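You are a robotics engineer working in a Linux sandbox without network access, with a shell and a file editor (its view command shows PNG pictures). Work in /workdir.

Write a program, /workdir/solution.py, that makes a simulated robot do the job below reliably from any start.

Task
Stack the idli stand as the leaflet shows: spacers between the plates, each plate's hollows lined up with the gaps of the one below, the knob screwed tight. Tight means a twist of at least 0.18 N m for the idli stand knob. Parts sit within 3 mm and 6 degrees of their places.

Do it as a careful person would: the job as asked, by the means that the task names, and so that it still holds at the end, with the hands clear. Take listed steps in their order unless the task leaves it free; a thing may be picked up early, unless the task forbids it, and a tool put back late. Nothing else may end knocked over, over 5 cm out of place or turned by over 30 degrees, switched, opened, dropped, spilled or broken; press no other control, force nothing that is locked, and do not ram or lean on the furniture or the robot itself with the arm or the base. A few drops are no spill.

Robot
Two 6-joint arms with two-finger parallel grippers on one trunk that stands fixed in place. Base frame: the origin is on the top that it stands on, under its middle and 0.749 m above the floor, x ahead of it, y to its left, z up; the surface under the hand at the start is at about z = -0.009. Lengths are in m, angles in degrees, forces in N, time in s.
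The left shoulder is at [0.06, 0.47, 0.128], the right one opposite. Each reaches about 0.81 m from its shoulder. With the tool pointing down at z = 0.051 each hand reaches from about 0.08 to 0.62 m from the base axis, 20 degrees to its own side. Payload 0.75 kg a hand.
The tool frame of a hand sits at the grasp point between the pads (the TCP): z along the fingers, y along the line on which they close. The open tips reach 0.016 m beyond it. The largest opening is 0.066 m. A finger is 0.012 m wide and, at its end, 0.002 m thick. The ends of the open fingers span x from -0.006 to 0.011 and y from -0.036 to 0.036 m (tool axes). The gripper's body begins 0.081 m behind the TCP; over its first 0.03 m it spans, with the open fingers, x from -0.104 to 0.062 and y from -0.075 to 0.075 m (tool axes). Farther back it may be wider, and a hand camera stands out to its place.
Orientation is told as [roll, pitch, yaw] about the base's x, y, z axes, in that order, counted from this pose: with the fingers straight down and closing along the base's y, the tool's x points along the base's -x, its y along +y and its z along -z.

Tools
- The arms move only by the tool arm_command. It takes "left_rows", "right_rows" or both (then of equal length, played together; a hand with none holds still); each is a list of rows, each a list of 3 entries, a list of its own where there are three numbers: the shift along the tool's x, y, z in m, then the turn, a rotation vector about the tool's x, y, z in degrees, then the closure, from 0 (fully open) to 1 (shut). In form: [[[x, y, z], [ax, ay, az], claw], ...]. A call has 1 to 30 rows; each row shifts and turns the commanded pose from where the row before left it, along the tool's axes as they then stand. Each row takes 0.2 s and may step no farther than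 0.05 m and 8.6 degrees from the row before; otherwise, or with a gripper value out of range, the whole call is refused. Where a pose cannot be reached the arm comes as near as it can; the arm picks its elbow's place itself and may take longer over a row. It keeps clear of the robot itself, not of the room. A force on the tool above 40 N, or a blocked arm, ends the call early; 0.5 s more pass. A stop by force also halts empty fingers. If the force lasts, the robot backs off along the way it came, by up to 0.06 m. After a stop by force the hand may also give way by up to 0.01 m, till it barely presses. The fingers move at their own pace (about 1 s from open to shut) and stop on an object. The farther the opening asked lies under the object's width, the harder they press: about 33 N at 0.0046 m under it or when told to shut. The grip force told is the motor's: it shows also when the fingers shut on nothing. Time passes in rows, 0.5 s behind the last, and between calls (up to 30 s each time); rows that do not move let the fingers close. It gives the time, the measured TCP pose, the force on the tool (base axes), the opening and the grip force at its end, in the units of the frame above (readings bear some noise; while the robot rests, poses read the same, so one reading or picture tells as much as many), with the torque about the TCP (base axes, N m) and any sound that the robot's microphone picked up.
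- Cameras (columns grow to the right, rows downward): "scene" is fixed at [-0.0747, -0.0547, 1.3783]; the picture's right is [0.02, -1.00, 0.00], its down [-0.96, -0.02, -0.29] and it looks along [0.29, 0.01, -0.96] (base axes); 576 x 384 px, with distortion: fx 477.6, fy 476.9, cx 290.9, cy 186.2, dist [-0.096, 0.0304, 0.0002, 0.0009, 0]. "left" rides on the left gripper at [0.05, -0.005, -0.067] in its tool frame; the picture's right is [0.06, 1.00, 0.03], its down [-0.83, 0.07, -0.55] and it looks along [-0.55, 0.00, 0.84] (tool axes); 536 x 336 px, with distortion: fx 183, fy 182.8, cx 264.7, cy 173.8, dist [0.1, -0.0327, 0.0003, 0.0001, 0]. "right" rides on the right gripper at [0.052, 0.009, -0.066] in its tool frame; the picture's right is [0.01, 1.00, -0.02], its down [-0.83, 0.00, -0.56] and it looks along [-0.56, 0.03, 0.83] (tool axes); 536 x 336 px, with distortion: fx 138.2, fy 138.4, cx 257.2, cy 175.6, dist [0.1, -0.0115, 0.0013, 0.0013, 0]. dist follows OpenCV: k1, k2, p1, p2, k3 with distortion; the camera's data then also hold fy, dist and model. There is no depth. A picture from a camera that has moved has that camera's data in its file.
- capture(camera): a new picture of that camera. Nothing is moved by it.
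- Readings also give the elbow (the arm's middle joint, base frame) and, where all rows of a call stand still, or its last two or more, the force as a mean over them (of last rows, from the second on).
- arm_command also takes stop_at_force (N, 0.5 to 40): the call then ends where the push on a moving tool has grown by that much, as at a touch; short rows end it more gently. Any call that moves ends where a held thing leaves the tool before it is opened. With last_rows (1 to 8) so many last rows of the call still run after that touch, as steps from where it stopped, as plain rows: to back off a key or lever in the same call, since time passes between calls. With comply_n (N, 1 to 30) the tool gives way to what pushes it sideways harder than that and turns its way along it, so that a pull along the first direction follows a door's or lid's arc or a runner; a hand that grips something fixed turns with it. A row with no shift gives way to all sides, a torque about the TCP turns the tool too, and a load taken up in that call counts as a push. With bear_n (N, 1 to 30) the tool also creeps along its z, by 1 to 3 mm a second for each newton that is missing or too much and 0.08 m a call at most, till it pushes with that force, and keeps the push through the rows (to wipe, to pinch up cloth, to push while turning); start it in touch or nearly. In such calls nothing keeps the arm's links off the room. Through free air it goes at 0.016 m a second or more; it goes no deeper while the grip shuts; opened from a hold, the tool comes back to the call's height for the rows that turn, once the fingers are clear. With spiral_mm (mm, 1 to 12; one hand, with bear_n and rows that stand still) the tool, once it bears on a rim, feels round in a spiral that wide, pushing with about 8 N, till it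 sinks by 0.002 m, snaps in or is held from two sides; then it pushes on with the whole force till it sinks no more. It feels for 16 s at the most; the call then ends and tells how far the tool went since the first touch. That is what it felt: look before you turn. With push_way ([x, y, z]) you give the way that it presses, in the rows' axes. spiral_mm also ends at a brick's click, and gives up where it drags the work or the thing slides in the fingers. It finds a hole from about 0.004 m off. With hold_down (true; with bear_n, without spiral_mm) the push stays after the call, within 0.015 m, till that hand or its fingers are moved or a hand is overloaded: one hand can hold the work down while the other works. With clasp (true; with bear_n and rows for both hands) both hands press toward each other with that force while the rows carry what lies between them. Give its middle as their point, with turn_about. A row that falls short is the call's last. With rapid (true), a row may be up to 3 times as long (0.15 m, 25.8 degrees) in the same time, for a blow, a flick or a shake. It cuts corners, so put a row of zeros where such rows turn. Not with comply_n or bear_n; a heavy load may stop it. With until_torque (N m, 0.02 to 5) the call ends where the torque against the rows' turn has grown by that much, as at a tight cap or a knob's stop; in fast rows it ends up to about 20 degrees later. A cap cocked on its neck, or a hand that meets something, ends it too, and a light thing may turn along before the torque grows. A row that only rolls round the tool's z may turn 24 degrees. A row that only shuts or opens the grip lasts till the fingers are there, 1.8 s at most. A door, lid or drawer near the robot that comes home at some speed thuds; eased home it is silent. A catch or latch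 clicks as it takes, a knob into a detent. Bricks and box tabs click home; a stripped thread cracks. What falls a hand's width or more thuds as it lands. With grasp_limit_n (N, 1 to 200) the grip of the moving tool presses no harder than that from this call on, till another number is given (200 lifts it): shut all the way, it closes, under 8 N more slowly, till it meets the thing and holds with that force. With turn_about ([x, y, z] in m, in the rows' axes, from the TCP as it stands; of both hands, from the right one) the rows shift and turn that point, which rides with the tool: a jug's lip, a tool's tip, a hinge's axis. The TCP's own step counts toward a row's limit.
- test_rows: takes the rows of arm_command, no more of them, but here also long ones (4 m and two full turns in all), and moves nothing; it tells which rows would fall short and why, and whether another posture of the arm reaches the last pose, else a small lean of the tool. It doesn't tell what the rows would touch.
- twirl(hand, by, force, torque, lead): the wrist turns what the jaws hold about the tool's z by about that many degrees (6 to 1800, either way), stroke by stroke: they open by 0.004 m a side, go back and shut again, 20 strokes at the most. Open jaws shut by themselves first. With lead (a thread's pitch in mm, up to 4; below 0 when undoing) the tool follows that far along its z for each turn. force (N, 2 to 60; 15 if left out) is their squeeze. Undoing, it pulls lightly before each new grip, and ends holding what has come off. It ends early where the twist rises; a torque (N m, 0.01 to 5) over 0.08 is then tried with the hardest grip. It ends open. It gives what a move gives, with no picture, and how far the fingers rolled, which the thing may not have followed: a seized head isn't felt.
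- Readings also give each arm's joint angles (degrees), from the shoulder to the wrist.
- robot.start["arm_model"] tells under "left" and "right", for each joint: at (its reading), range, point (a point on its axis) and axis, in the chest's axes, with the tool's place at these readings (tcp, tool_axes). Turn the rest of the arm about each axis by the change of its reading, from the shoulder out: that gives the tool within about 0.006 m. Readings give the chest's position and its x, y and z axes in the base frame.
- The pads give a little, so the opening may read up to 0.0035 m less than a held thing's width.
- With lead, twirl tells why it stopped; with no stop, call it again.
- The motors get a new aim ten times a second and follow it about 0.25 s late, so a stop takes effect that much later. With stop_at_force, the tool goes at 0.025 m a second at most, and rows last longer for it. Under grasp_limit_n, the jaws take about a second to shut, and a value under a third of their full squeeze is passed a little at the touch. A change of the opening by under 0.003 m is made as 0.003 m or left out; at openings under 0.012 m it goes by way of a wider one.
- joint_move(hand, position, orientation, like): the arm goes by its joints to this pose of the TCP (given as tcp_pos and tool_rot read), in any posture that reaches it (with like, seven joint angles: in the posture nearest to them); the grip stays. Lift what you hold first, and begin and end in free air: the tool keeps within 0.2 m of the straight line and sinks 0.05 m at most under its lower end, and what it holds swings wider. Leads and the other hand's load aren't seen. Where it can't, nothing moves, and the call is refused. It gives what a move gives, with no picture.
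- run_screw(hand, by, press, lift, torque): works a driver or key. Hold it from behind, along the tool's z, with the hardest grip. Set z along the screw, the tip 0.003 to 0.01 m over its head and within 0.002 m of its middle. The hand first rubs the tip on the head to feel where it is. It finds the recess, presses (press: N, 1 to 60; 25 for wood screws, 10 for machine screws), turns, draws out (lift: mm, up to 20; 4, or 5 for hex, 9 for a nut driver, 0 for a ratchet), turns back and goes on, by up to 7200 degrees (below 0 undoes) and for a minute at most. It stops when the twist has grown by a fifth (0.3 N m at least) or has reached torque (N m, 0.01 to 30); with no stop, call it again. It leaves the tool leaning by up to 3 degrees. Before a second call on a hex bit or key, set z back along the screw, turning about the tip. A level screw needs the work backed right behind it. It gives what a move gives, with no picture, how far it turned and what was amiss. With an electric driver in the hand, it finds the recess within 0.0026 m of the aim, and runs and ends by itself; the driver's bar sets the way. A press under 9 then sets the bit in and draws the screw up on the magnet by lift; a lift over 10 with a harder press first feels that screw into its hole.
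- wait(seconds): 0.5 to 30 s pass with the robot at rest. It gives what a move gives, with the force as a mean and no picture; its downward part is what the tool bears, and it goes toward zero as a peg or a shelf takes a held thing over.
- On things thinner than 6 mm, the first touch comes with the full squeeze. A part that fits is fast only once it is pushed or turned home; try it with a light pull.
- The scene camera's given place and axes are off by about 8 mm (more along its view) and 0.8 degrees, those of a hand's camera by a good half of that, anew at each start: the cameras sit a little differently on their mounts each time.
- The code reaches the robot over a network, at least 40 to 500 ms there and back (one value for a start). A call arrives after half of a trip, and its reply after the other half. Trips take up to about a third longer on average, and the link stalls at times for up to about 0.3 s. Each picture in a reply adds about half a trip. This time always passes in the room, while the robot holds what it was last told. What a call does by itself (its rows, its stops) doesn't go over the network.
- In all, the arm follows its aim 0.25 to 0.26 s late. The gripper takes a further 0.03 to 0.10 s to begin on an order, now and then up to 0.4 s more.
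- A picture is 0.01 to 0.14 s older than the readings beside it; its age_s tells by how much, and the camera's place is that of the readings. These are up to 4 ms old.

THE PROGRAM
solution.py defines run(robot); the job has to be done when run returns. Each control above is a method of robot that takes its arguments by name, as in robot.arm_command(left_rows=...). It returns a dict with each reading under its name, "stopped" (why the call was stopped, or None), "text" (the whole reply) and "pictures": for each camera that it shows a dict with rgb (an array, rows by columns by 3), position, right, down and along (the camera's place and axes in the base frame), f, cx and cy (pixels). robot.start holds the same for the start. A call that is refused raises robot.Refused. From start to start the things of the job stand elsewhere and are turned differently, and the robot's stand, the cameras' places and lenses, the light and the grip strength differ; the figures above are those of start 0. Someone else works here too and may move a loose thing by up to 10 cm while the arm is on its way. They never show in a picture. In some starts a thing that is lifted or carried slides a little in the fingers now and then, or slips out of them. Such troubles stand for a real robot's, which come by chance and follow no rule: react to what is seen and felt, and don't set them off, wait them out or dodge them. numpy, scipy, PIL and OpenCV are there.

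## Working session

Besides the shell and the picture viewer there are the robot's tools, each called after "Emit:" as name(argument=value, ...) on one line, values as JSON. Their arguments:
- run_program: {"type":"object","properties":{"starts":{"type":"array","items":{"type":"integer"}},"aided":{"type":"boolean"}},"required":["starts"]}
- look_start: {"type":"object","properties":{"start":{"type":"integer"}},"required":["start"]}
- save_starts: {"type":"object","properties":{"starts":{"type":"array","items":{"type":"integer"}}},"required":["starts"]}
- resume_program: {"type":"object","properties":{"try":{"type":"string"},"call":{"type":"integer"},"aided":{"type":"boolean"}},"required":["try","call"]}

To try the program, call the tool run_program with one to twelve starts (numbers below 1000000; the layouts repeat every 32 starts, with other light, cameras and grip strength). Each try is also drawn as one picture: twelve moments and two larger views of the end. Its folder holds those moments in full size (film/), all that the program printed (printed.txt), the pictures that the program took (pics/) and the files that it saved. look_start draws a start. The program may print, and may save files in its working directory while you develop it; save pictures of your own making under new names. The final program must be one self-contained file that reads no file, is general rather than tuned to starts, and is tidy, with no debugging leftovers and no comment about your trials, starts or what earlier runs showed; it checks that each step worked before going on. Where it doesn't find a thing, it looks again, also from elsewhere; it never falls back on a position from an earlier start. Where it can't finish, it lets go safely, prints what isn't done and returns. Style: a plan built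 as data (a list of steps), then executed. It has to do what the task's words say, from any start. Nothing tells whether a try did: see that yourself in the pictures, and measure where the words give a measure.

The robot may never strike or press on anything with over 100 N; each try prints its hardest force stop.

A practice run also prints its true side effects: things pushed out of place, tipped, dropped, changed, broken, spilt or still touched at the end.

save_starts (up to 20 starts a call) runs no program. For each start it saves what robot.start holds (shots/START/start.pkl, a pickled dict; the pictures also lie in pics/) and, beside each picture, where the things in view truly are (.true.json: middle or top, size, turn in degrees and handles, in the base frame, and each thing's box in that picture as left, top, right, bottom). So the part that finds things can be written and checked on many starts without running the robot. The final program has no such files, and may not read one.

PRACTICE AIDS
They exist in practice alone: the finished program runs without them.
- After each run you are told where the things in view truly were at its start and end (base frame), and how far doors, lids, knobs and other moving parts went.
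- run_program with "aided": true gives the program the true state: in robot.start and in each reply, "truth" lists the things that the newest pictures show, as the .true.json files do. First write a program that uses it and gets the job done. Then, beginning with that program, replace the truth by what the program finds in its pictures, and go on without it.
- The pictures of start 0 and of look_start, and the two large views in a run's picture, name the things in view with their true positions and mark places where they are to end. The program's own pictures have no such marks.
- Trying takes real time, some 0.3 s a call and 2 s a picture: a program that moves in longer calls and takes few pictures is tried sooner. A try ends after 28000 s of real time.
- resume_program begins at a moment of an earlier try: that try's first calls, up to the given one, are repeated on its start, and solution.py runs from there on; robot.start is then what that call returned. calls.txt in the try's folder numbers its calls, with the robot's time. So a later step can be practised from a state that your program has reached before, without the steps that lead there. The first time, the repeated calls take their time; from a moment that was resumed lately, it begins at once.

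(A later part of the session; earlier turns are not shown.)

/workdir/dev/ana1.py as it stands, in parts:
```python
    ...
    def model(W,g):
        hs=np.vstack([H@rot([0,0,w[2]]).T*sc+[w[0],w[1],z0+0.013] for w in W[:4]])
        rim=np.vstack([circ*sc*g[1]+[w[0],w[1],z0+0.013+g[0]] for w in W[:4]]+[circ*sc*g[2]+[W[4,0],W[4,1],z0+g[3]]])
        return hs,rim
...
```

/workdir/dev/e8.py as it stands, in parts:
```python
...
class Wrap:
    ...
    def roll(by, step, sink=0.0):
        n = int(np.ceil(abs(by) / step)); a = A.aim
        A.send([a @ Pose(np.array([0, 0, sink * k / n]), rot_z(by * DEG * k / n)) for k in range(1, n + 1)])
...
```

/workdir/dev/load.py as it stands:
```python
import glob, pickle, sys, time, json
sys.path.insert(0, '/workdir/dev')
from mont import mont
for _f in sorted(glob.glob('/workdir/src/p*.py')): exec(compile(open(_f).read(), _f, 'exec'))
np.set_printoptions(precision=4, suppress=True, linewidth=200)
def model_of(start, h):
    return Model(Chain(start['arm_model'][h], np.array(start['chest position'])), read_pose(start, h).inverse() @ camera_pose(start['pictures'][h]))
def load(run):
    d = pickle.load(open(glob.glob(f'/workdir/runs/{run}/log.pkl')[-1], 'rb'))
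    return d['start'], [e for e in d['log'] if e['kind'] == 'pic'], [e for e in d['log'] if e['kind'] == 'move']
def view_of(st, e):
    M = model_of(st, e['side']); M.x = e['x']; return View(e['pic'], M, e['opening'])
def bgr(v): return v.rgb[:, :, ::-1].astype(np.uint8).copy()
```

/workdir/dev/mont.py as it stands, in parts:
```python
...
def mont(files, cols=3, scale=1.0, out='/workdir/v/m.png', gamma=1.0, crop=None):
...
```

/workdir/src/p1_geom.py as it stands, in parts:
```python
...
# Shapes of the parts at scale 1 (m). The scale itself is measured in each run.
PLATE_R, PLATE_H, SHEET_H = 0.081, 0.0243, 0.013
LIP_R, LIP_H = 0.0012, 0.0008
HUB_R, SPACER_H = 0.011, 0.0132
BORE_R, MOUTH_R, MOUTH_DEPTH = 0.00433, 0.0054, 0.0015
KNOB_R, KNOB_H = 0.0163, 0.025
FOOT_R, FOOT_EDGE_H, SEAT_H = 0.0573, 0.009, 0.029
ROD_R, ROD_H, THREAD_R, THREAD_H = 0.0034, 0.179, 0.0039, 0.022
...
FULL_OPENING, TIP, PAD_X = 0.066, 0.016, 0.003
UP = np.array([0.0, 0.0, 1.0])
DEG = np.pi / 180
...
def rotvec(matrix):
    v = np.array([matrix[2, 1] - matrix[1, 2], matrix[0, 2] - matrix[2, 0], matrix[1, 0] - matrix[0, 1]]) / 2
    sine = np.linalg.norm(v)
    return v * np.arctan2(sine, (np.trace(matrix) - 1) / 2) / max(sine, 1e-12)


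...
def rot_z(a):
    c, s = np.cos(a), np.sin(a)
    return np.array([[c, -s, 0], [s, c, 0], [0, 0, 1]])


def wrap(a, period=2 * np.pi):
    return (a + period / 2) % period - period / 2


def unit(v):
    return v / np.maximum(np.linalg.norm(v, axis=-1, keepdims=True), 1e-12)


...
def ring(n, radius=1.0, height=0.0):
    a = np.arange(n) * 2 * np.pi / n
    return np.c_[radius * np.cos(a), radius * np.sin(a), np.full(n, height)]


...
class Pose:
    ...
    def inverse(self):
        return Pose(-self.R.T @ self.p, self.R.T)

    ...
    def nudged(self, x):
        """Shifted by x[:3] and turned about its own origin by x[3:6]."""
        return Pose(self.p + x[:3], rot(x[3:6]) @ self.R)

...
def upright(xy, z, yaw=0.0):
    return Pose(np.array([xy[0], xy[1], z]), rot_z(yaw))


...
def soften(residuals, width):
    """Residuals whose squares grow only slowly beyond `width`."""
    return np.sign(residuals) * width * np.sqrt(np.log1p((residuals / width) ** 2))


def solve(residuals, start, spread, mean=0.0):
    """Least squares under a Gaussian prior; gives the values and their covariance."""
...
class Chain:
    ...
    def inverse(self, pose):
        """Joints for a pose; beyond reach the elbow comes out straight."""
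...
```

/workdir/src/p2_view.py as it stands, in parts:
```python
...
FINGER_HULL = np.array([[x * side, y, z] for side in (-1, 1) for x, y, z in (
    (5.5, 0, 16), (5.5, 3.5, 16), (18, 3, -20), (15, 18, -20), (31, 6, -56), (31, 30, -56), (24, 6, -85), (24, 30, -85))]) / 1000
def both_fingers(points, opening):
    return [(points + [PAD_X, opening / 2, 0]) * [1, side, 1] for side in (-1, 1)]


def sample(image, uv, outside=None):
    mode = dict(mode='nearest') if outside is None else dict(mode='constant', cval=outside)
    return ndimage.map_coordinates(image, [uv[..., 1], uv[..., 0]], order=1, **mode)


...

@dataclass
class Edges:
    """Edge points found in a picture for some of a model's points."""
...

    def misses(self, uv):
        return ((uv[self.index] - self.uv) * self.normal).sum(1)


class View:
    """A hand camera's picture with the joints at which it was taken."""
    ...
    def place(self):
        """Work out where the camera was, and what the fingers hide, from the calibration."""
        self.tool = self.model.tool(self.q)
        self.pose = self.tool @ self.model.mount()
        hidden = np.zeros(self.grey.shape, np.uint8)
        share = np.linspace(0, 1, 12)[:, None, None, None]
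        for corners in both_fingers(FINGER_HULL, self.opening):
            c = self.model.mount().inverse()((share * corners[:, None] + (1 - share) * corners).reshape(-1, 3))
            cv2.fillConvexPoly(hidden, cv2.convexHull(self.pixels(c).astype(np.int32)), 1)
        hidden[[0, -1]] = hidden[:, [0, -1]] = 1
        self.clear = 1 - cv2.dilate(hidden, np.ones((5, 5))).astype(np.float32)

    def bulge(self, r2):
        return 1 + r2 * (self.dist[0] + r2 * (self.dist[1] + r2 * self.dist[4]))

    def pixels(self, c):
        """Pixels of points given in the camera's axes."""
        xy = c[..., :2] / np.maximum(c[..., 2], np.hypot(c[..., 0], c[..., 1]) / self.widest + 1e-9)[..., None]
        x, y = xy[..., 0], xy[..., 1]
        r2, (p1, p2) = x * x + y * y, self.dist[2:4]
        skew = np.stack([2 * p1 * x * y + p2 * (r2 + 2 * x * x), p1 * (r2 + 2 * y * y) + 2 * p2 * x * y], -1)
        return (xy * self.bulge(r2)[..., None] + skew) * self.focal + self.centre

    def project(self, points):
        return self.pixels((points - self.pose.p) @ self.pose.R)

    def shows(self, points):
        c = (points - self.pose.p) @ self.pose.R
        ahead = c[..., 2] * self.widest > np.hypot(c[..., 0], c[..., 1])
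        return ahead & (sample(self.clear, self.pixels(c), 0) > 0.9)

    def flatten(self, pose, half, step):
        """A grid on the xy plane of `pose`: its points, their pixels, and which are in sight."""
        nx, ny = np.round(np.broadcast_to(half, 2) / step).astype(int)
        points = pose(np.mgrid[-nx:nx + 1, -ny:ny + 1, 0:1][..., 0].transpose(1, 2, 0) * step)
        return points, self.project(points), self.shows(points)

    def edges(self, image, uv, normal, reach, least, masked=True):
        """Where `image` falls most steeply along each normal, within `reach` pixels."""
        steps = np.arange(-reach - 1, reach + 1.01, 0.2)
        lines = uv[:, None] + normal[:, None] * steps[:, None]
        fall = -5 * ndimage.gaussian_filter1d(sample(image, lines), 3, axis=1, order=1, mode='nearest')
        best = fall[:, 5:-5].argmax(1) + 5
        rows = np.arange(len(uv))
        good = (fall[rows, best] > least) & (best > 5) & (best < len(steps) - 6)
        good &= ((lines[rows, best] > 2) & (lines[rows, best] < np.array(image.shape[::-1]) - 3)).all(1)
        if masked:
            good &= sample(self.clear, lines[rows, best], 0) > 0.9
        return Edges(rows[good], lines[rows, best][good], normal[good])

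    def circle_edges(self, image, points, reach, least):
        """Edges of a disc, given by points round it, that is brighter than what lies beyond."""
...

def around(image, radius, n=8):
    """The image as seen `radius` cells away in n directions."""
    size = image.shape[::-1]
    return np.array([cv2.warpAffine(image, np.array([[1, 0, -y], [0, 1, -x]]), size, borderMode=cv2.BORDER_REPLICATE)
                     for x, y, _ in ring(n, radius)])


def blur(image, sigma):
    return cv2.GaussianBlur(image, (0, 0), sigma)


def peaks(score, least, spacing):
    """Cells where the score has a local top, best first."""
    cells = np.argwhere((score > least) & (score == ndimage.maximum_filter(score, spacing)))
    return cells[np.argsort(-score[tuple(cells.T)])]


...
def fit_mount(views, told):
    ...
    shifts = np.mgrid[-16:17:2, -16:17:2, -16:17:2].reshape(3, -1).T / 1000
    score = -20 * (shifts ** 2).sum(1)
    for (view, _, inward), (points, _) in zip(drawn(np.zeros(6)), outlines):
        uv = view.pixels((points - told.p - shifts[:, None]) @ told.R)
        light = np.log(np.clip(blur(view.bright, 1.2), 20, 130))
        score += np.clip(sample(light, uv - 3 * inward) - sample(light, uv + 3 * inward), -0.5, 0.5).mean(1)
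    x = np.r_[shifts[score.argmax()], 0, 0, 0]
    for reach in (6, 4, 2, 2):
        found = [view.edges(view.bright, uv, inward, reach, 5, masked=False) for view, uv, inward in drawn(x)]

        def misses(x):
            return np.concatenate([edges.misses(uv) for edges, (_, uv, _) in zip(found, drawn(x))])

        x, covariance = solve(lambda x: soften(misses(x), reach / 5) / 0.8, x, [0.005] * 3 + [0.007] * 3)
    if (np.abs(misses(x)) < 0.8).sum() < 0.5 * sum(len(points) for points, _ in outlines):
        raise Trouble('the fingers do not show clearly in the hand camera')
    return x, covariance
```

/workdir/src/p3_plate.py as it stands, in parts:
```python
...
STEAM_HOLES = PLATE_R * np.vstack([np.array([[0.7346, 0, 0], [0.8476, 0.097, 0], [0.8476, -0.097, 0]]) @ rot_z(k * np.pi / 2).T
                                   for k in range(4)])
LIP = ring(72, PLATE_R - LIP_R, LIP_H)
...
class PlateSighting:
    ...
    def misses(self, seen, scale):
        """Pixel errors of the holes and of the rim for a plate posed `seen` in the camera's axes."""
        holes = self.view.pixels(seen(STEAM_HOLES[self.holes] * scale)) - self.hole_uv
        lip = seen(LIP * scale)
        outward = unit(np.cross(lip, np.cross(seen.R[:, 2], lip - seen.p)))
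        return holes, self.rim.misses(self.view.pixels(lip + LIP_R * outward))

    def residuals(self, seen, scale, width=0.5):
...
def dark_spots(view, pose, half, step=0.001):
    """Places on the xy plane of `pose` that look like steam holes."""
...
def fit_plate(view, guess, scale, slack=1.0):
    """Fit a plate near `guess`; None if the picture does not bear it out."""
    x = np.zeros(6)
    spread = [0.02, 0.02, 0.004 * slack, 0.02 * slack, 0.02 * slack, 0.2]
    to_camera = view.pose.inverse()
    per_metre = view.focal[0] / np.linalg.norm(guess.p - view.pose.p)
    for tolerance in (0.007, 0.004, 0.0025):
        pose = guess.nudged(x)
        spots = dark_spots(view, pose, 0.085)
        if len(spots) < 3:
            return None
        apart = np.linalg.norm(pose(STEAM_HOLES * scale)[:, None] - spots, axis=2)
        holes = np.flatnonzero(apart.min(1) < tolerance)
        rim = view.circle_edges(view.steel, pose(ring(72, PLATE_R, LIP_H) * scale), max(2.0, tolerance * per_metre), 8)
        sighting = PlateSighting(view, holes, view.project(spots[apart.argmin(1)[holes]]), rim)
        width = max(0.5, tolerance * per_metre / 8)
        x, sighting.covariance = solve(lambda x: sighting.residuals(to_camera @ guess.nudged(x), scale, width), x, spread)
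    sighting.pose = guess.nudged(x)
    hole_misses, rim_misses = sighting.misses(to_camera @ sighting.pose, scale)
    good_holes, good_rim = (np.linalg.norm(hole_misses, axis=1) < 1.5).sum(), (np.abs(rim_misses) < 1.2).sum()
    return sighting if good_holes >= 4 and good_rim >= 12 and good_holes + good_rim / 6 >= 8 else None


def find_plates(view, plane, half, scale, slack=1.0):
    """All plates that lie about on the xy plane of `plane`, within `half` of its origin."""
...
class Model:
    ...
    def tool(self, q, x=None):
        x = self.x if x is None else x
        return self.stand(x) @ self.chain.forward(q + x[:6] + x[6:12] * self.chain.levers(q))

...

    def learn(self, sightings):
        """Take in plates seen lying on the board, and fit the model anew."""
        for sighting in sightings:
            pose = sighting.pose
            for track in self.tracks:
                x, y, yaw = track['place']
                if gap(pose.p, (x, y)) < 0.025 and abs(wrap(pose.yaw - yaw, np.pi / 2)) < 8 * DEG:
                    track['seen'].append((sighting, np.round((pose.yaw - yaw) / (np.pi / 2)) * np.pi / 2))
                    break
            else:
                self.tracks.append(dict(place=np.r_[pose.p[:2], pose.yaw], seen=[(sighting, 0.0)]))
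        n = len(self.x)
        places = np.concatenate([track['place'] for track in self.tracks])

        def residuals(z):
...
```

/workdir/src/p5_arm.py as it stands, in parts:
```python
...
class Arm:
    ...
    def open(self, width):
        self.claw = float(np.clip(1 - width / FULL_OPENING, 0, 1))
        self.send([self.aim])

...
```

View /workdir/v/m.png

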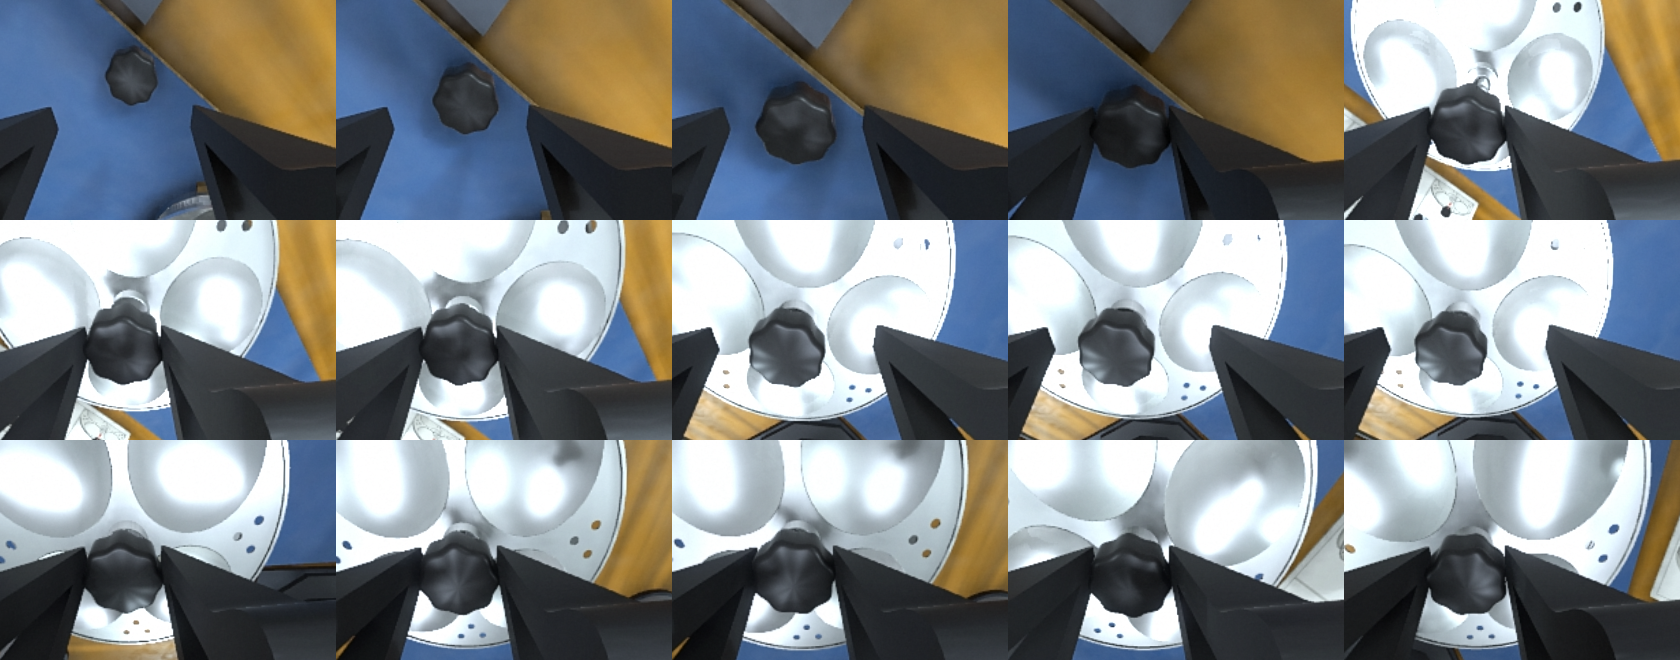

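```bash
cd /workdir && python - <<'E'
p='src/p2_view.py'; s=open(p).read()
a=s.index("    def edges(self"); b=s.index("def around(")
s=s[:a].rstrip()+'''


def find_edges(image, uv, normal, reach, least, either_way=False):
    """Where `image` falls most steeply along each normal, within `reach` pixels."""
    steps = np.arange(-reach - 1, reach + 1.01, 0.2)
    lines = uv[:, None] + normal[:, None] * steps[:, None]
    fall = -5 * ndimage.gaussian_filter1d(sample(image, lines), 3, axis=1, order=1, mode='nearest')
    if either_way:
        fall = np.abs(fall)
    rows, best = np.arange(len(uv)), fall[:, 5:-5].argmax(1) + 5
    found = lines[rows, best]
    good = (fall[rows, best] > least) & (best > 5) & (best < len(steps) - 6)
    good &= ((found > 2) & (found < np.array(image.shape[::-1]) - 3)).all(1)
    return Edges(rows, found, normal).only(good)


def loop_edges(image, uv, reach, least, either_way=False):
    """Edges of a patch, given by pixels round it, that is brighter than what lies beyond."""
    along = np.roll(uv, -1, 0) - np.roll(uv, 1, 0)
    return find_edges(image, uv, unit(np.c_[-along[:, 1], along[:, 0]]), reach, least, either_way)


'''+s[b:]
s=s.replace('''    def misses(self, uv):
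        return ((uv''','''    def only(self, wanted):
        keep = wanted[self.index]
        return Edges(self.index[keep], self.uv[keep], self.normal[keep])

    def misses(self, uv):
        return ((uv''')
s=s.replace("view.edges(view.bright, uv, inward, reach, 5, masked=False)","find_edges(view.bright, uv, inward, reach, 5)")
a=s.index("        hidden = np.zeros"); b=s.index("    def bulge")
s=s[:a]+'''        self.clear = np.pad(np.ones(np.subtract(self.grey.shape, 6), np.float32), 3)
        for corners in both_fingers(FINGER_HULL, self.opening):
            self.hide(self.tool(corners))

    def hide(self, corners):
        """Leave out what lies behind the convex body with these corners."""
        share = np.linspace(0, 1, 12)[:, None, None, None]
        uv = self.project((share * corners[:, None] + (1 - share) * corners).reshape(-1, 3))
        hull = cv2.convexHull(uv.astype(np.int32))
        cv2.fillConvexPoly(self.clear, hull, 0)
        cv2.polylines(self.clear, [hull], True, 0, 4)

'''+s[b:]
open(p,'w').write(s)
p='src/p3_plate.py'; s=open(p).read()
s=s.replace('''        rim = view.circle_edges(view.steel, pose(ring(72, PLATE_R, LIP_H) * scale), max(2.0, tolerance * per_metre), 8)
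''','''        edge = pose(ring(72, PLATE_R, LIP_H) * scale)
        rim = loop_edges(view.steel, view.project(edge), max(2.0, tolerance * per_metre), 8).only(view.shows(edge))
''')
s=s.replace('''        lip = seen(LIP * scale)
        outward = unit(np.cross(lip, np.cross(seen.R[:, 2], lip - seen.p)))
        return holes, self.rim.misses(self.view.pixels(lip + LIP_R * outward))
''','''        return holes, self.rim.misses(self.view.pixels(lip_outline(seen, scale)))
''')
s=s.replace('''@dataclass
class PlateSighting''','''def lip_outline(seen, scale):
    """The outline of the rolled rim of a plate posed `seen` in the camera's axes."""
    lip = seen(LIP * scale)
    return lip + LIP_R * unit(np.cross(lip, np.cross(seen.R[:, 2], lip - seen.p)))


@dataclass
class PlateSighting''')
s=s.replace("def learn(self, sightings):","def learn(self, sightings, tolerance):").replace("< 0.025 and abs","< tolerance and abs")
open(p,'w').write(s)
p='src/p1_geom.py'; s=open(p).read()
s=s.replace("PLATE_R, PLATE_H, SHEET_H = 0.081,","PLATE_R, PLATE_H, SHEET_H = 0.0814,").replace("KNOB_R, KNOB_H = 0.0163, 0.025","KNOB_R, KNOB_H, KNOB_HEAD_H = 0.0157, 0.025, 0.012")
open(p,'w').write(s)
E
cat > src/p4_parts.py <<'E'
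# ---------------------------------------------------------------- parts from close by

@dataclass
class Outline:
    """A closed line on a part, and the picture channel in which it shows as an edge."""
    points: callable
    channel: callable
    noise: float
    either_way: bool = False
    gripped: bool = False


def bore_outline(seen, scale):
    """What shows of a bore's dark inside behind its chamfered mouth."""
    eye, deep = seen.inverse().p, ring(24, BORE_R, -MOUTH_DEPTH) * scale
    flat = deep + (eye - deep) * deep[0, 2] / (deep[0, 2] - eye[2])
    return seen(flat * np.minimum(1, MOUTH_R * scale / np.linalg.norm(flat, axis=1, keepdims=True)))


def knob_outline(seen, scale):
    """The head's upper edge on the far side and its lower edge on the near side."""
    points = ring(48, KNOB_R, -0.001)
    points[points @ seen.inverse().p > KNOB_R ** 2, 2] = -KNOB_HEAD_H
    return seen(points * scale)


def sheet_of(top, scale):
    return top @ upright((0, 0), (SHEET_H - PLATE_H) * scale)


def hollow(quarter):
    points = PLATE_R * (ring(36, 0.3625) + 0.575 * ring(8)[2 * quarter + 1])
    return Outline(lambda seen, scale: sheet_of(seen, scale)(points * scale), lambda view: view.grey, 1.5, either_way=True)


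BORE = Outline(bore_outline, lambda view: -60 * np.log(view.bright + 30), 0.7, gripped=True)
HUB = Outline(lambda seen, scale: seen(ring(36, HUB_R * scale)), lambda view: view.steel, 0.5, gripped=True)
RIM = Outline(lambda seen, scale: lip_outline(sheet_of(seen, scale), scale), lambda view: view.steel, 1.5)
HEAD = Outline(knob_outline, lambda view: -view.bright - 40 * view.tint, 1.5)
DISH = [RIM] + [hollow(quarter) for quarter in range(4)]


def fit_outlines(view, outlines, guess, spread, start=None):
    """The pose near `guess` in which the outlines lie on edges, and the share of each that does."""
    to_camera, scale = view.pose.inverse(), view.model.scale
    images = [outline.channel(view) for outline in outlines]
    x = np.zeros(6) if start is None else np.r_[start.p - guess.p, rotvec(start.R @ guess.R.T)]

    def drawn(x):
        return [outline.points(to_camera @ guess.nudged(x), scale) for outline in outlines]

    def misses(x):
        return [edges.misses(view.pixels(points)) / outline.noise for outline, edges, points in zip(outlines, found, drawn(x))]

    for reach in (4, 2.5, 1.5, 1.5):
        found = [loop_edges(image, view.pixels(points), max(1.6, reach * outline.noise), 4, outline.either_way)
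                 .only(view.shows(view.pose(points)) | outline.gripped) for outline, image, points in zip(outlines, images, drawn(x))]
        x, _ = solve(lambda x: soften(np.concatenate(misses(x)), reach / 2), x, spread)
    shown = [(view.shows(view.pose(points)) | outline.gripped).sum() for outline, points in zip(outlines, drawn(x))]
    return guess.nudged(x), np.array([(np.abs(m) < 1).sum() for m in misses(x)]) / np.maximum(shown, 12)


def find_bore(view, guess, half, step=0.0005):
    """`guess` shifted onto the best dark bore within `half` of it, or None."""
    points, uv, seen = view.flatten(guess, half + 0.009, step)
    light = np.log(sample(view.bright, uv) + 15)
    score = np.sort(around(blur(light, 1), 0.0085 / step, 12), 0)[2] - blur(light, 0.0015 / step)
    cells = peaks(score * seen * (np.linalg.norm(points - guess.p, axis=2) < half), 0.35, 9)
    return Pose(points[tuple(cells[0])], guess.R) if len(cells) else None


def plate_turn(view, top):
    """`top` turned about its axis so that the hollows' outlines fall on the picture's edges."""
    relief = blur(np.hypot(*np.gradient(blur(view.grey, 0.7))), 1.2)
    relief = relief / (relief + 4) - blur(relief / (relief + 4), 6)
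    to_camera = view.pose.inverse()

    def match(pose):
        points = np.vstack([outline.points(to_camera @ pose, view.model.scale) for outline in DISH[1:]])
        return (sample(relief, view.pixels(points)) * view.shows(view.pose(points))).sum()

    return max((top @ upright((0, 0), 0, turn * DEG) for turn in range(-45, 45)), key=match)


def find_rod(views, near, heights, half, step=0.0002):
    """Where both sides of an upright rod show as edges in all views, and how clearly they do."""
    scale = views[0].model.scale
    radii = np.where(heights > (ROD_H - THREAD_H) * scale, THREAD_R, ROD_R) * scale
    places = np.mgrid[-half:half:step, -half:half:step].reshape(2, -1).T + near
    offsets = np.arange(-2 * half, 2 * half, step)
    scores = []
    for view in views:
        rays, ahead = places - view.pose.p[:2], near - view.pose.p[:2]
        across = unit(np.array([-ahead[1], ahead[0], 0]))
        both = 1
        for side in (-1, 1):
            points = np.r_[near, 0] + (offsets[:, None] + side * radii)[..., None] * across + heights[:, None] * UP
            uv = view.project(points)
            per_cell = np.linalg.norm(uv[-1] - uv[0], axis=1).mean() / len(uv)
            colour = np.log(np.stack([sample(channel, uv) for channel in view.rgb.transpose(2, 0, 1)], -1) + 30)
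            slope = np.linalg.norm(ndimage.gaussian_filter(colour, (0.6 / per_cell, 2.5, 0), (1, 0, 0)), axis=2) / per_cell
            both = both * slope / (slope + 0.08) * view.shows(points)
        scores.append(np.interp(rays @ across[:2] * (ahead @ ahead) / (rays @ ahead), offsets, np.sqrt(both).mean(1)))
    best = np.sum(scores, 0).argmax()
    return places[best], np.min(scores, 0)[best]


# ---------------------------------------------------------------- the board from above

CELL = 0.002


def flat_views(views, channel, height, margin):
    """Each view's channel laid on one level grid, with how much each of its cells counts."""
    eyes = np.array([view.pose.p[:2] for view in views])
    plane = upright((eyes.min(0) + eyes.max(0)) / 2, height)
    half = np.ptp(eyes, axis=0) / 2 + 1.2 * max(view.pose.p[2] for view in views)
    for view in views:
        points, uv, seen = view.flatten(plane, half, CELL)
        seen = ndimage.distance_transform_edt(seen) * CELL > margin
        nearness = (0.3 / np.linalg.norm(points - view.pose.p, axis=2)) ** 4
        yield points, blur(sample(channel(view), uv), 0.6), seen * nearness


def find_discs(views, channel, radius, height):
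    """Scores and places of level discs that stand out in `channel`, best first."""
    total = weights = 0
    for points, light, weight in flat_views(views, channel, height, radius):
        contrast = sum(around(light, (radius - band) / CELL, 12) - around(light, (radius + band + 0.001) / CELL, 12)
                       for band in (0.002, 0.003 + radius / 10)) / 2
        total = total + weight * np.sort(np.clip(contrast, 0, 1), 0)[1:7].mean(0)
        weights = weights + weight
    score = blur(total / (weights + 0.1), 0.8)
    return [(score[i, j], points[i, j]) for i, j in peaks(score, 0.2, int(2 * radius / CELL))]


def find_board(views):
    """The blue board's turn, and how far ahead its near and far edges lie."""
    grids, blues, weights = map(np.array, zip(*flat_views(views, lambda view: view.blue, 0.0, 0.006)))
    slopes = (np.array(np.gradient(blues, axis=(1, 2))) * weights).sum(1) / (weights.sum(0) + 0.3)
    strong = np.linalg.norm(slopes, axis=0) > 0.02
    places, slopes = grids[0][strong], slopes[:, strong]

    def profile(yaw):
        ahead = rot_z(yaw)[:, 0]
        return ndimage.gaussian_filter1d(np.histogram(places @ ahead, 2000, (-1, 1), weights=ahead[:2] @ slopes)[0], 1.5)

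    yaw = max(np.arange(-45, 45, 0.2) * DEG, key=lambda yaw: np.ptp(profile(yaw)))
    return yaw, np.array([profile(yaw).argmax(), profile(yaw).argmin()]) / 1000 - 1


E
cat >> dev/load.py <<'E'
def draw(v, outlines, pose, im=None, z=1, col=(0,0,255)):
    im = cv2.resize(bgr(v), None, fx=z, fy=z, interpolation=cv2.INTER_CUBIC) if im is None else im
    for o in outlines:
        for u in v.pixels(o.points(v.pose.inverse() @ pose, v.model.scale)): cv2.circle(im, tuple(np.round((u + .5) * z - .5).astype(int)), 1, col, -1)
    return im
E
cat > /tmp/t6.py <<'E'
exec(open('/workdir/dev/load.py').read())
ims=[]
def vw(st,e):
    e=dict(e); e['x']=e['x'].copy(); e['x'][21]*=.081/.0814; return view_of(st,e)
for run in ('011_start18','011_start8','011_start29'):
    st,P,Mv=load(run)
    for n in range(7):
        k=8+12*n; plate=n%2==0
        if k+11>=len(P): continue
        O=[BORE,HUB]+(DISH if plate else []); line=f'{run[4:]} {"PS"[n%2]} '
        v=vw(st,P[k+1]); s=v.model.scale; g=upright(v.tool([PAD_X,0,0.011]),(PLATE_H if plate else SPACER_H)*s)
        b=find_bore(v,g,0.02); b,_=fit_outlines(v,[BORE,HUB],b,[.01,.01,.001,.003,.003,1e-4])
        if plate: b=plate_turn(v,b)
        p1,sh=fit_outlines(v,O,b,[.01,.01,.002,.01,.01,.05]); line+='z %.1f '%((p1.p-g.p)[2]*1000)
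        v=vw(st,P[k+2]); p2,sh=fit_outlines(v,O,p1,[.001,.001,.001,.01,.01,.02]); line+='d %s '%((p2.p-p1.p)*1000).round(1)
        h=v.tool.inverse()@p2; h.p[1]=0; v=vw(st,P[k+5]); g=v.tool@h
        p3,sh=fit_outlines(v,O,g,[.002,.002,.002,.03,.03,.05]); line+='hand %s tilt %.1f yaw %.1f %s'%(((v.tool.inverse()(p3.p)-h.p)*1000).round(1),p3.tilt/DEG,wrap(p3.yaw-g.yaw)/DEG,sh.round(1))
        if plate and n<5: ims.append(draw(v,O,p3)[:200])
        V=[vw(st,P[k+9+j]) for j in range(3)]; top=ROD_H*s; seat=(0.029+0.0243*((n+2)//2)+0.0132*((n+1)//2))*s
        xy,sc=find_rod(V,p3.p[:2],np.linspace(max(seat+0.002,top-0.045),top-0.003,24),0.012); line+=' rod %.2f'%sc
        ft=[t for j in range(3) for t in P[k+9+j]['truth'] if t['name']=='idli stand foot'][0]
        tp=max([t for t in P[k+5]['truth'] if t['name']==('idli plate' if plate else 'steel spacer')],key=lambda t:t['centre'][2])
        line+=' ERR %s'%(((p3.p[:2]-xy)-(np.array(tp['centre'][:2])-ft['centre'][:2]))*1000).round(1)
        if plate: line+=' yawerr %.1f'%(wrap(p3.yaw-tp['yaw']*DEG,np.pi/2)/DEG)
        print(line)
st,P,Mv=load('011_start18')
for k in (92,93,94,96,99,100):
    v=vw(st,P[k]); s=v.model.scale
    if k<95:
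        f=find_discs([v],lambda v:(-np.log(v.bright+15)*0.7-v.tint)/1.2,KNOB_R*s,0.75*KNOB_H*s); g=upright(f[0][1],KNOB_H*s); print([round(x[0],2) for x in f],end=' ')
    else: g=upright(v.tool([0,0,0.003]),v.tool([0,0,0.003])[2])
    p,sh=fit_outlines(v,[HEAD],g,[.01,.01,.002,.003,.003,1e-4]); print(k,(p.p*1000).round(1),((p.p-g.p)*1000).round(1),sh); im=draw(v,[HEAD],p)
    if k>95:
        g=plate_turn(v,upright(xy if 0 else p.p,0.165*s)); q,sh=fit_outlines(v,DISH,g,[.003,.003,.003,.02,.02,.05]); print('   ',(q.p*1000).round(1),q.p[2]/s,q.yaw/DEG,q.tilt/DEG,sh.round(1),[t['yaw'] for t in P[k]['truth'] if 'plate' in t['name'] and t['centre'][2]>.14]); draw(v,DISH,q,im)
    ims.append(im[:200])
mont(ims,3,1)
E
python /tmp/t6.py
```

```text
start18 P z 1.5 d [ 0.1  0.  -0.1] hand [ 0.1 -0.2 -0.3] tilt 1.2 yaw -0.0 [1.  0.6 0.6 0.4 0.5 0.8 0.7] rod 0.60 ERR [-1.4 -0.8] yawerr 1.1
start18 S z -0.2 d [ 0.6  0.2 -0. ] hand [ 2.  -0.3 -0.9] tilt 0.6 yaw -0.1 [1.  0.9] rod 0.55 ERR [ 1.2 -0.2]
start18 P z 2.4 d [-0.3 -0.3  0.2] hand [-0.2 -0.3  0.8] tilt 2.4 yaw 0.1 [0.2 0.1 0.4 0.8 0.9 0.3 0.4] rod 0.53 ERR [-0.4 -1.4] yawerr 2.9
start18 S z -0.4 d [0.5 0.3 0.3] hand [-0.5 -0.3  0. ] tilt 1.1 yaw -0.1 [1.  0.8] rod 0.53 ERR [0.8 0. ]
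start18 P z 0.5 d [ 0.5  0.5 -0. ] hand [-0.6  0.1 -0.1] tilt 1.1 yaw -0.9 [1.  0.4 0.6 0.7 0.9 0.8 0.7] rod 0.55 ERR [-0.4 -0.4] yawerr 1.4
start18 S z 0.6 d [ 0.5  0.5 -0.5] hand [ 0.1 -0.3 -0. ] tilt 1.1 yaw 0.2 [1.  0.8] rod 0.48 ERR [1. 1.]
start18 P z 0.4 d [ 1.  -0.4 -0.6] hand [-0.7 -0.2 -0.8] tilt 0.6 yaw 3.6 [1.  0.3 0.8 0.6 0.9 0.7 0.6] rod 0.61 ERR [-1.2  0. ] yawerr 0.6
start8 P z 1.5 d [ 0.3 -0.   0. ] hand [-0.2 -0.2 -0.3] tilt 1.1 yaw 0.6 [1.  0.3 0.3 0.8 0.9 0.8 0.9] rod 0.65 ERR [-0.2 -0.2] yawerr -1.9
start8 S z 1.2 d [ 0.6  0.5 -0.3] hand [ 0.3 -0.4  1.9] tilt 2.5 yaw -0.2 [1.  0.8] rod 0.66 ERR [0.6 1.2]
start8 P z 1.3 d [0.5 0.4 0.1] hand [ 0.4 -0.2 -0.5] tilt 0.8 yaw 1.1 [1.  0.4 0.3 0.9 0.6 0.7 1. ] rod 0.60 ERR [-0.8 -0.4] yawerr -2.0
start8 S z 0.5 d [ 0.9 -0.2 -0.2] hand [-0.9 -0.4  0.7] tilt 0.9 yaw 0.0 [1.  0.9] rod 0.64 ERR [1.6 2. ]
start8 P z 0.4 d [-0.1  0.1 -0. ] hand [ 0.4 -0.1 -0.2] tilt 1.9 yaw -0.3 [1.  0.2 0.4 0.7 0.8 0.9 0.8] rod 0.61 ERR [-1.4 -1.2] yawerr -2.2
start8 S z 1.6 d [ 0.8  0.7 -0.4] hand [-1.3 -0.4  0.9] tilt 0.2 yaw -0.1 [1.  0.9] rod 0.58 ERR [0.8 1.6]
start8 P z 0.2 d [ 0.2 -0.3 -0.1] hand [-0.7 -0.3 -0.9] tilt 0.7 yaw -0.4 [1.  0.1 0.4 0.7 0.7 0.8 0.9] rod 0.55 ERR [-0.4  0.2] yawerr -1.5
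start29 P z 1.4 d [-0.   0.3 -0. ] hand [ 0.7  0.2 -0.6] tilt 1.4 yaw 0.1 [0.7 0.3 0.4 0.8 0.9 0.9 0.9] rod 0.52 ERR [-0.8 -1.2] yawerr 0.3
start29 S z 2.1 d [ 0.3 -0.1 -0.4] hand [-1.7  0.   0.8] tilt 0.8 yaw -0.2 [1.  0.6] rod 0.55 ERR [ 0.2 -0.4]
start29 P z 2.2 d [-0.4 -0.   0. ] hand [ 0.1  0.2 -0.5] tilt 1.8 yaw 0.2 [0.8 0.4 0.3 0.8 0.6 0.8 0.8] rod 0.44 ERR [-1.2 -1.4] yawerr 0.7
start29 S z 0.9 d [-0.   0.1 -0.2] hand [-1.   0.1  0.4] tilt 1.2 yaw -0.2 [1.  0.6] rod 0.40 ERR [0.6 0.6]
[np.float64(0.78)] 92 [ 193.1 -349.2   22.8] [ 0.2 -0.2 -1.6] [1.]
[np.float64(0.81)] 93 [ 192.9 -349.4   22.7] [-0.8  0.1 -1.8] [0.8333]
[np.float64(0.78)] 94 [ 192.9 -349.3   23. ] [-0.3 -0.6 -1.5] [0.7917]
96 [ 276.2 -186.   232.6] [-0.4 -1.3 -2.3] [0.9091]
    [ 275.7 -183.   163.1] 0.16658941149902964 -12.86253069191733 1.8029356739139057 [1.  0.7 0.3 0.2 0.1] [2.0]
99 [ 275.4 -178.7  192.7] [-3.   2.  -2.1] [0.75]
    [ 274.8 -180.1  163.3] 0.16677783429205384 1.2964126443424984 0.5347968875818011 [1.  1.  0.6 0.5 0.8] [0.0]
100 [ 282.  -182.6  195. ] [ 0.   0.3 -0.6] [0.25]
    [ 282.1 -180.3  163.9] 0.16743286854288947 23.803654515658444 1.1119525115870508 [0.7 0.5 0.1 0.1 0.3] [1.0]
```

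View /workdir/v/m.png

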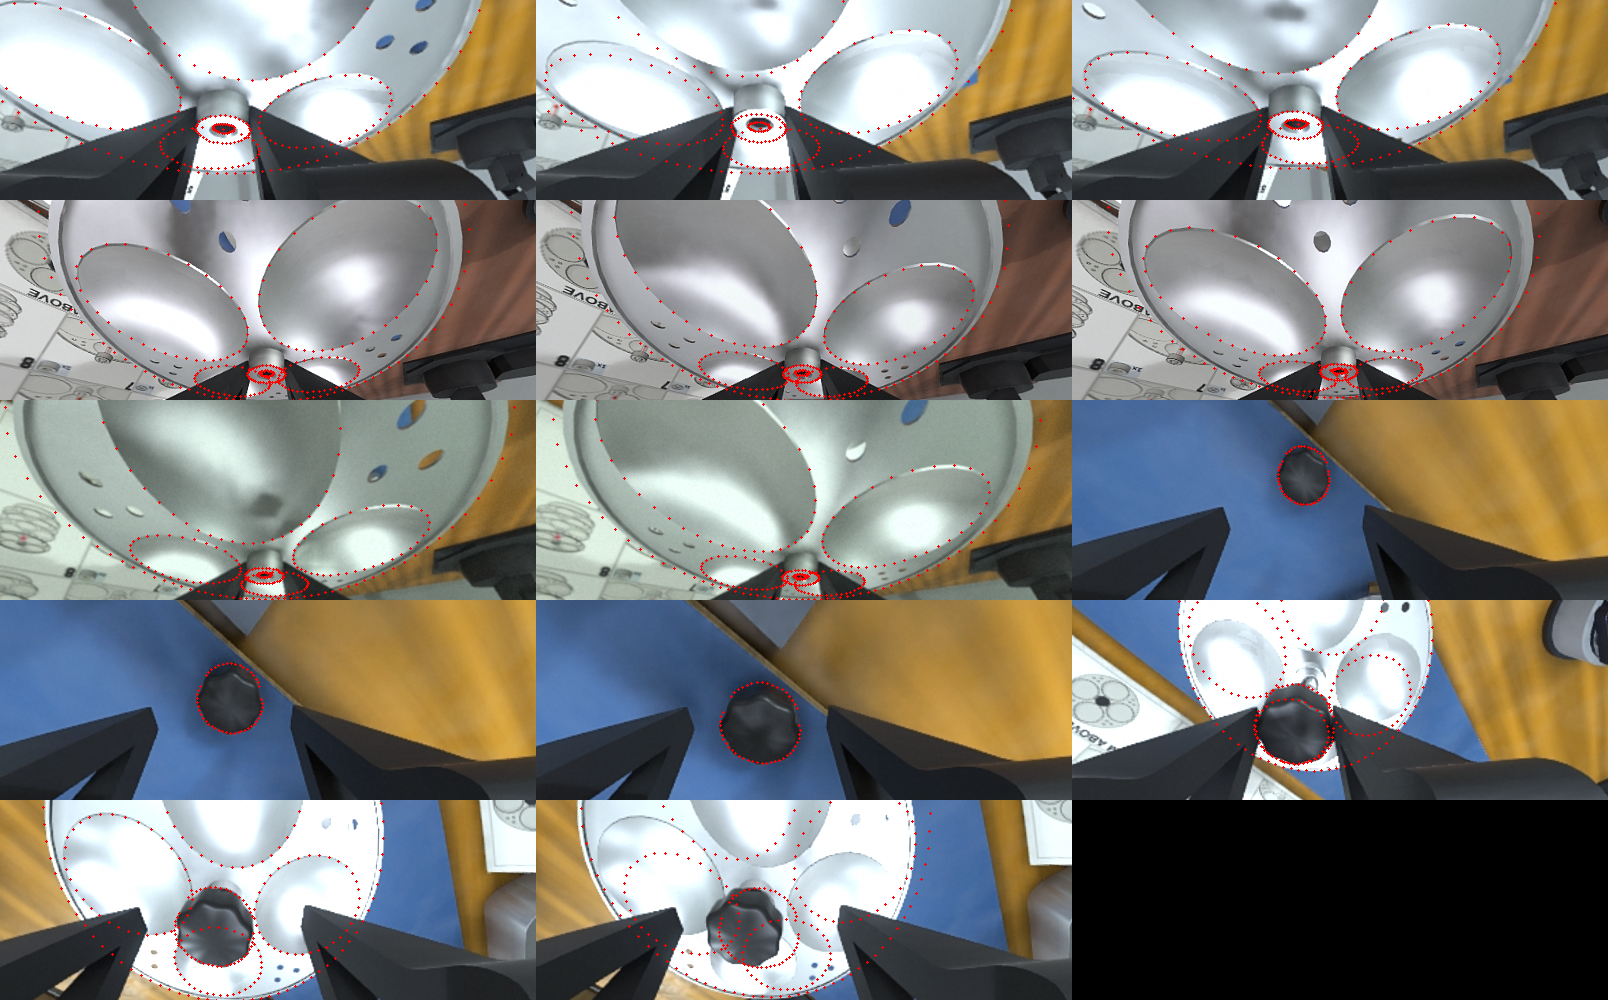

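```bash
cd /workdir && cat > /tmp/t7.py <<'E'
exec(open('/workdir/dev/load.py').read())
from scipy.sparse import lil_matrix
items=[]
def vw(st,e):
    e=dict(e); e['x']=e['x'].copy(); e['x'][21]*=.081/.0814; return view_of(st,e)
for run in ('011_start18','011_start8','011_start29'):
    st,P,Mv=load(run)
    for n in (0,2,4,6):
        k=8+12*n
        if k+11>=len(P): continue
        v=vw(st,P[k+1]); s=v.model.scale; g=upright(v.tool([PAD_X,0,0.011]),PLATE_H*s)
        b=find_bore(v,g,0.02); b,_=fit_outlines(v,[BORE,HUB],b,[.01,.01,.001,.003,.003,1e-4]); b=plate_turn(v,b)
        for j in (1,2):
            v=vw(st,P[k+j]); b,sh=fit_outlines(v,[BORE,HUB]+DISH,b,[.01,.01,.002,.01,.01,.05]); items.append([v,b,s])
cal={**pickle.load(open('/tmp/cal32.pkl','rb')),**pickle.load(open('/tmp/cal33.pkl','rb'))}
for (n,h),x in cal.items():
    st,P,Mv=load(f'015_start{n}'); E=[e for e in P if e['side']==h]; M=model_of(st,h); M.x=x; x[21]*=.081/.0814; s=M.scale
    for k in (11,12):
        v=View(E[k]['pic'],M,E[k]['opening']); S=find_plates(v,upright(v.tool.p,SHEET_H*s),0.15,s)
        if S: items.append([v,S[0].pose@upright((0,0),(PLATE_H-SHEET_H)*s),s])
print(len(items))
g=np.array([0.575*81.4,0.3625*81.4,0,80.2,0.8,1.2,11.3,11.0]); names='hc hr hz lipR lipH lipr hubH hubR'.split()
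def geo(g,seen,s):
    g=g/1000; sh=seen@upright((0,0),-g[6]*s); lip=sh(ring(72,g[3],g[4])*s)
    o=[bore_outline(seen,s),seen(ring(36,g[7]*s)),lip+g[5]*unit(np.cross(lip,np.cross(sh.R[:,2],lip-sh.p)))]
    return o+[sh((ring(36,g[1],g[2])+g[0]*ring(8)[2*q+1])*s) for q in range(4)], sh
O=[BORE,HUB]+DISH; X=np.zeros((len(items),6))
for it,reach in enumerate((4,3,2,2)):
    F=[]
    for (v,b,s),x in zip(items,X):
        pts,sh=geo(g,v.pose.inverse()@b.nudged(x),s)
        e=[loop_edges(o.channel(v),v.pixels(p),max(1.6,reach*o.noise*(2 if o is RIM and it<2 else 1)),6,o.either_way).only(v.shows(v.pose(p))) for o,p in zip(O,pts)]
        sp=dark_spots(v,v.pose@sh,0.085); ap=np.linalg.norm((v.pose@sh)(STEAM_HOLES*s)[:,None]-sp,axis=2) if len(sp) else np.ones((12,1)); ho=np.flatnonzero(ap.min(1)<.0025)
        F.append((e,ho,v.project(sp[ap.argmin(1)[ho]]) if len(ho) else np.zeros((0,2))))
    def r1(g,i,x):
        v,b,s=items[i]; e,ho,uv=F[i]; pts,sh=geo(g,v.pose.inverse()@b.nudged(x),s)
        return np.r_[soften(np.concatenate([ee.misses(v.pixels(p)) for ee,p in zip(e,pts)]),reach/3),2*soften((v.pixels(sh(STEAM_HOLES[ho]*s))-uv).ravel(),reach/3),b.nudged(x).R[:2,2]/0.004]
    for gn in range(5):
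        H=np.eye(8)*0.1; rhs=np.zeros(8); sv=[]
        for i in range(len(items)):
            r=r1(g,i,X[i]); A=np.array([(r1(g+d*1e-3,i,X[i])-r)/1e-3 for d in np.eye(8)]).T; B=np.array([(r1(g,i,X[i]+d*1e-6)-r)/1e-6 for d in np.eye(6)]).T
            Bp=np.linalg.pinv(B); A2=A-B@(Bp@A); H+=A2.T@A2; rhs-=A2.T@r; sv.append((Bp,A,r))
        dg=np.linalg.solve(H,rhs); g=g+dg
        for i,(Bp,A,r) in enumerate(sv): X[i]-=Bp@(r+A@dg)
    print(dict(zip(names,g.round(2).tolist())),np.sqrt(np.mean(np.concatenate([r for _,_,r in sv])**2)).round(2))
print('top z',np.array([(b.nudged(x).p[2])*1000/s for (v,b,s),x in zip(items,X)]).round(1))
E
python /tmp/t7.py
```

```text
68
{'hc': 47.26, 'hr': 29.96, 'hz': 0.36, 'lipR': 87.01, 'lipH': 5.62, 'lipr': -7.01, 'hubH': 11.46, 'hubR': 10.75} 0.75
{'hc': 47.26, 'hr': 29.98, 'hz': 0.31, 'lipR': 84.59, 'lipH': 4.24, 'lipr': -4.23, 'hubH': 11.44, 'hubR': 10.71} 0.61
{'hc': 47.25, 'hr': 29.99, 'hz': 0.25, 'lipR': 82.16, 'lipH': 3.01, 'lipr': -1.53, 'hubH': 11.44, 'hubR': 10.71} 0.44
{'hc': 47.25, 'hr': 29.99, 'hz': 0.25, 'lipR': 81.56, 'lipH': 2.67, 'lipr': -0.84, 'hubH': 11.45, 'hubR': 10.71} 0.42
top z [25.9 25.7 26.6 26.6 24.6 24.2 24.4 24.1 25.1 25.2 25.4 25.5 24.3 24.2 24.3 24.2 25.5 25.4 26.3 26.2 24.1 24.4 24.6 24.3 24.7 24.3 24.5 24.2 24.4 24.5 24.4 24.5 24.7 24.4 24.4 24.6 24.4 24.6 24.3
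 24.6 24.5 24.6 24.3 25.3 24.5 24.5 24.6 24.3 24.6 24.5 24.6 24.4 24.7 24.5 24.6 24.6 24.1 24.4 24.2 24.3 24.3 24.4 24.3 24.4 24.4 24.3 24.5 24.4]
```

```bash
cd /workdir && sed -i 's/g=np.array(\[0.575\*81.4,0.3625\*81.4,0,80.2,0.8,1.2,11.3,11.0\])/g=np.array([47.25,30,0.25,80.9,2.1,0,11.45,10.7])/; s/lip+g\[5\]\*unit/lip+0*unit/; s/for k in (11,12)/for k in (5,10,11,12)/' /tmp/t7.py && python /tmp/t7.py | head -5
```

```text
116
{'hc': 47.35, 'hr': 30.02, 'hz': 0.36, 'lipR': 81.17, 'lipH': 1.69, 'lipr': 0.0, 'hubH': 11.47, 'hubR': 10.68} 0.79
{'hc': 47.3, 'hr': 29.98, 'hz': 0.31, 'lipR': 81.15, 'lipH': 1.77, 'lipr': 0.0, 'hubH': 11.45, 'hubR': 10.65} 0.58
{'hc': 47.26, 'hr': 29.97, 'hz': 0.26, 'lipR': 81.1, 'lipH': 1.93, 'lipr': 0.0, 'hubH': 11.44, 'hubR': 10.63} 0.39
{'hc': 47.26, 'hr': 29.97, 'hz': 0.26, 'lipR': 81.08, 'lipH': 1.96, 'lipr': 0.0, 'hubH': 11.44, 'hubR': 10.63} 0.38
```

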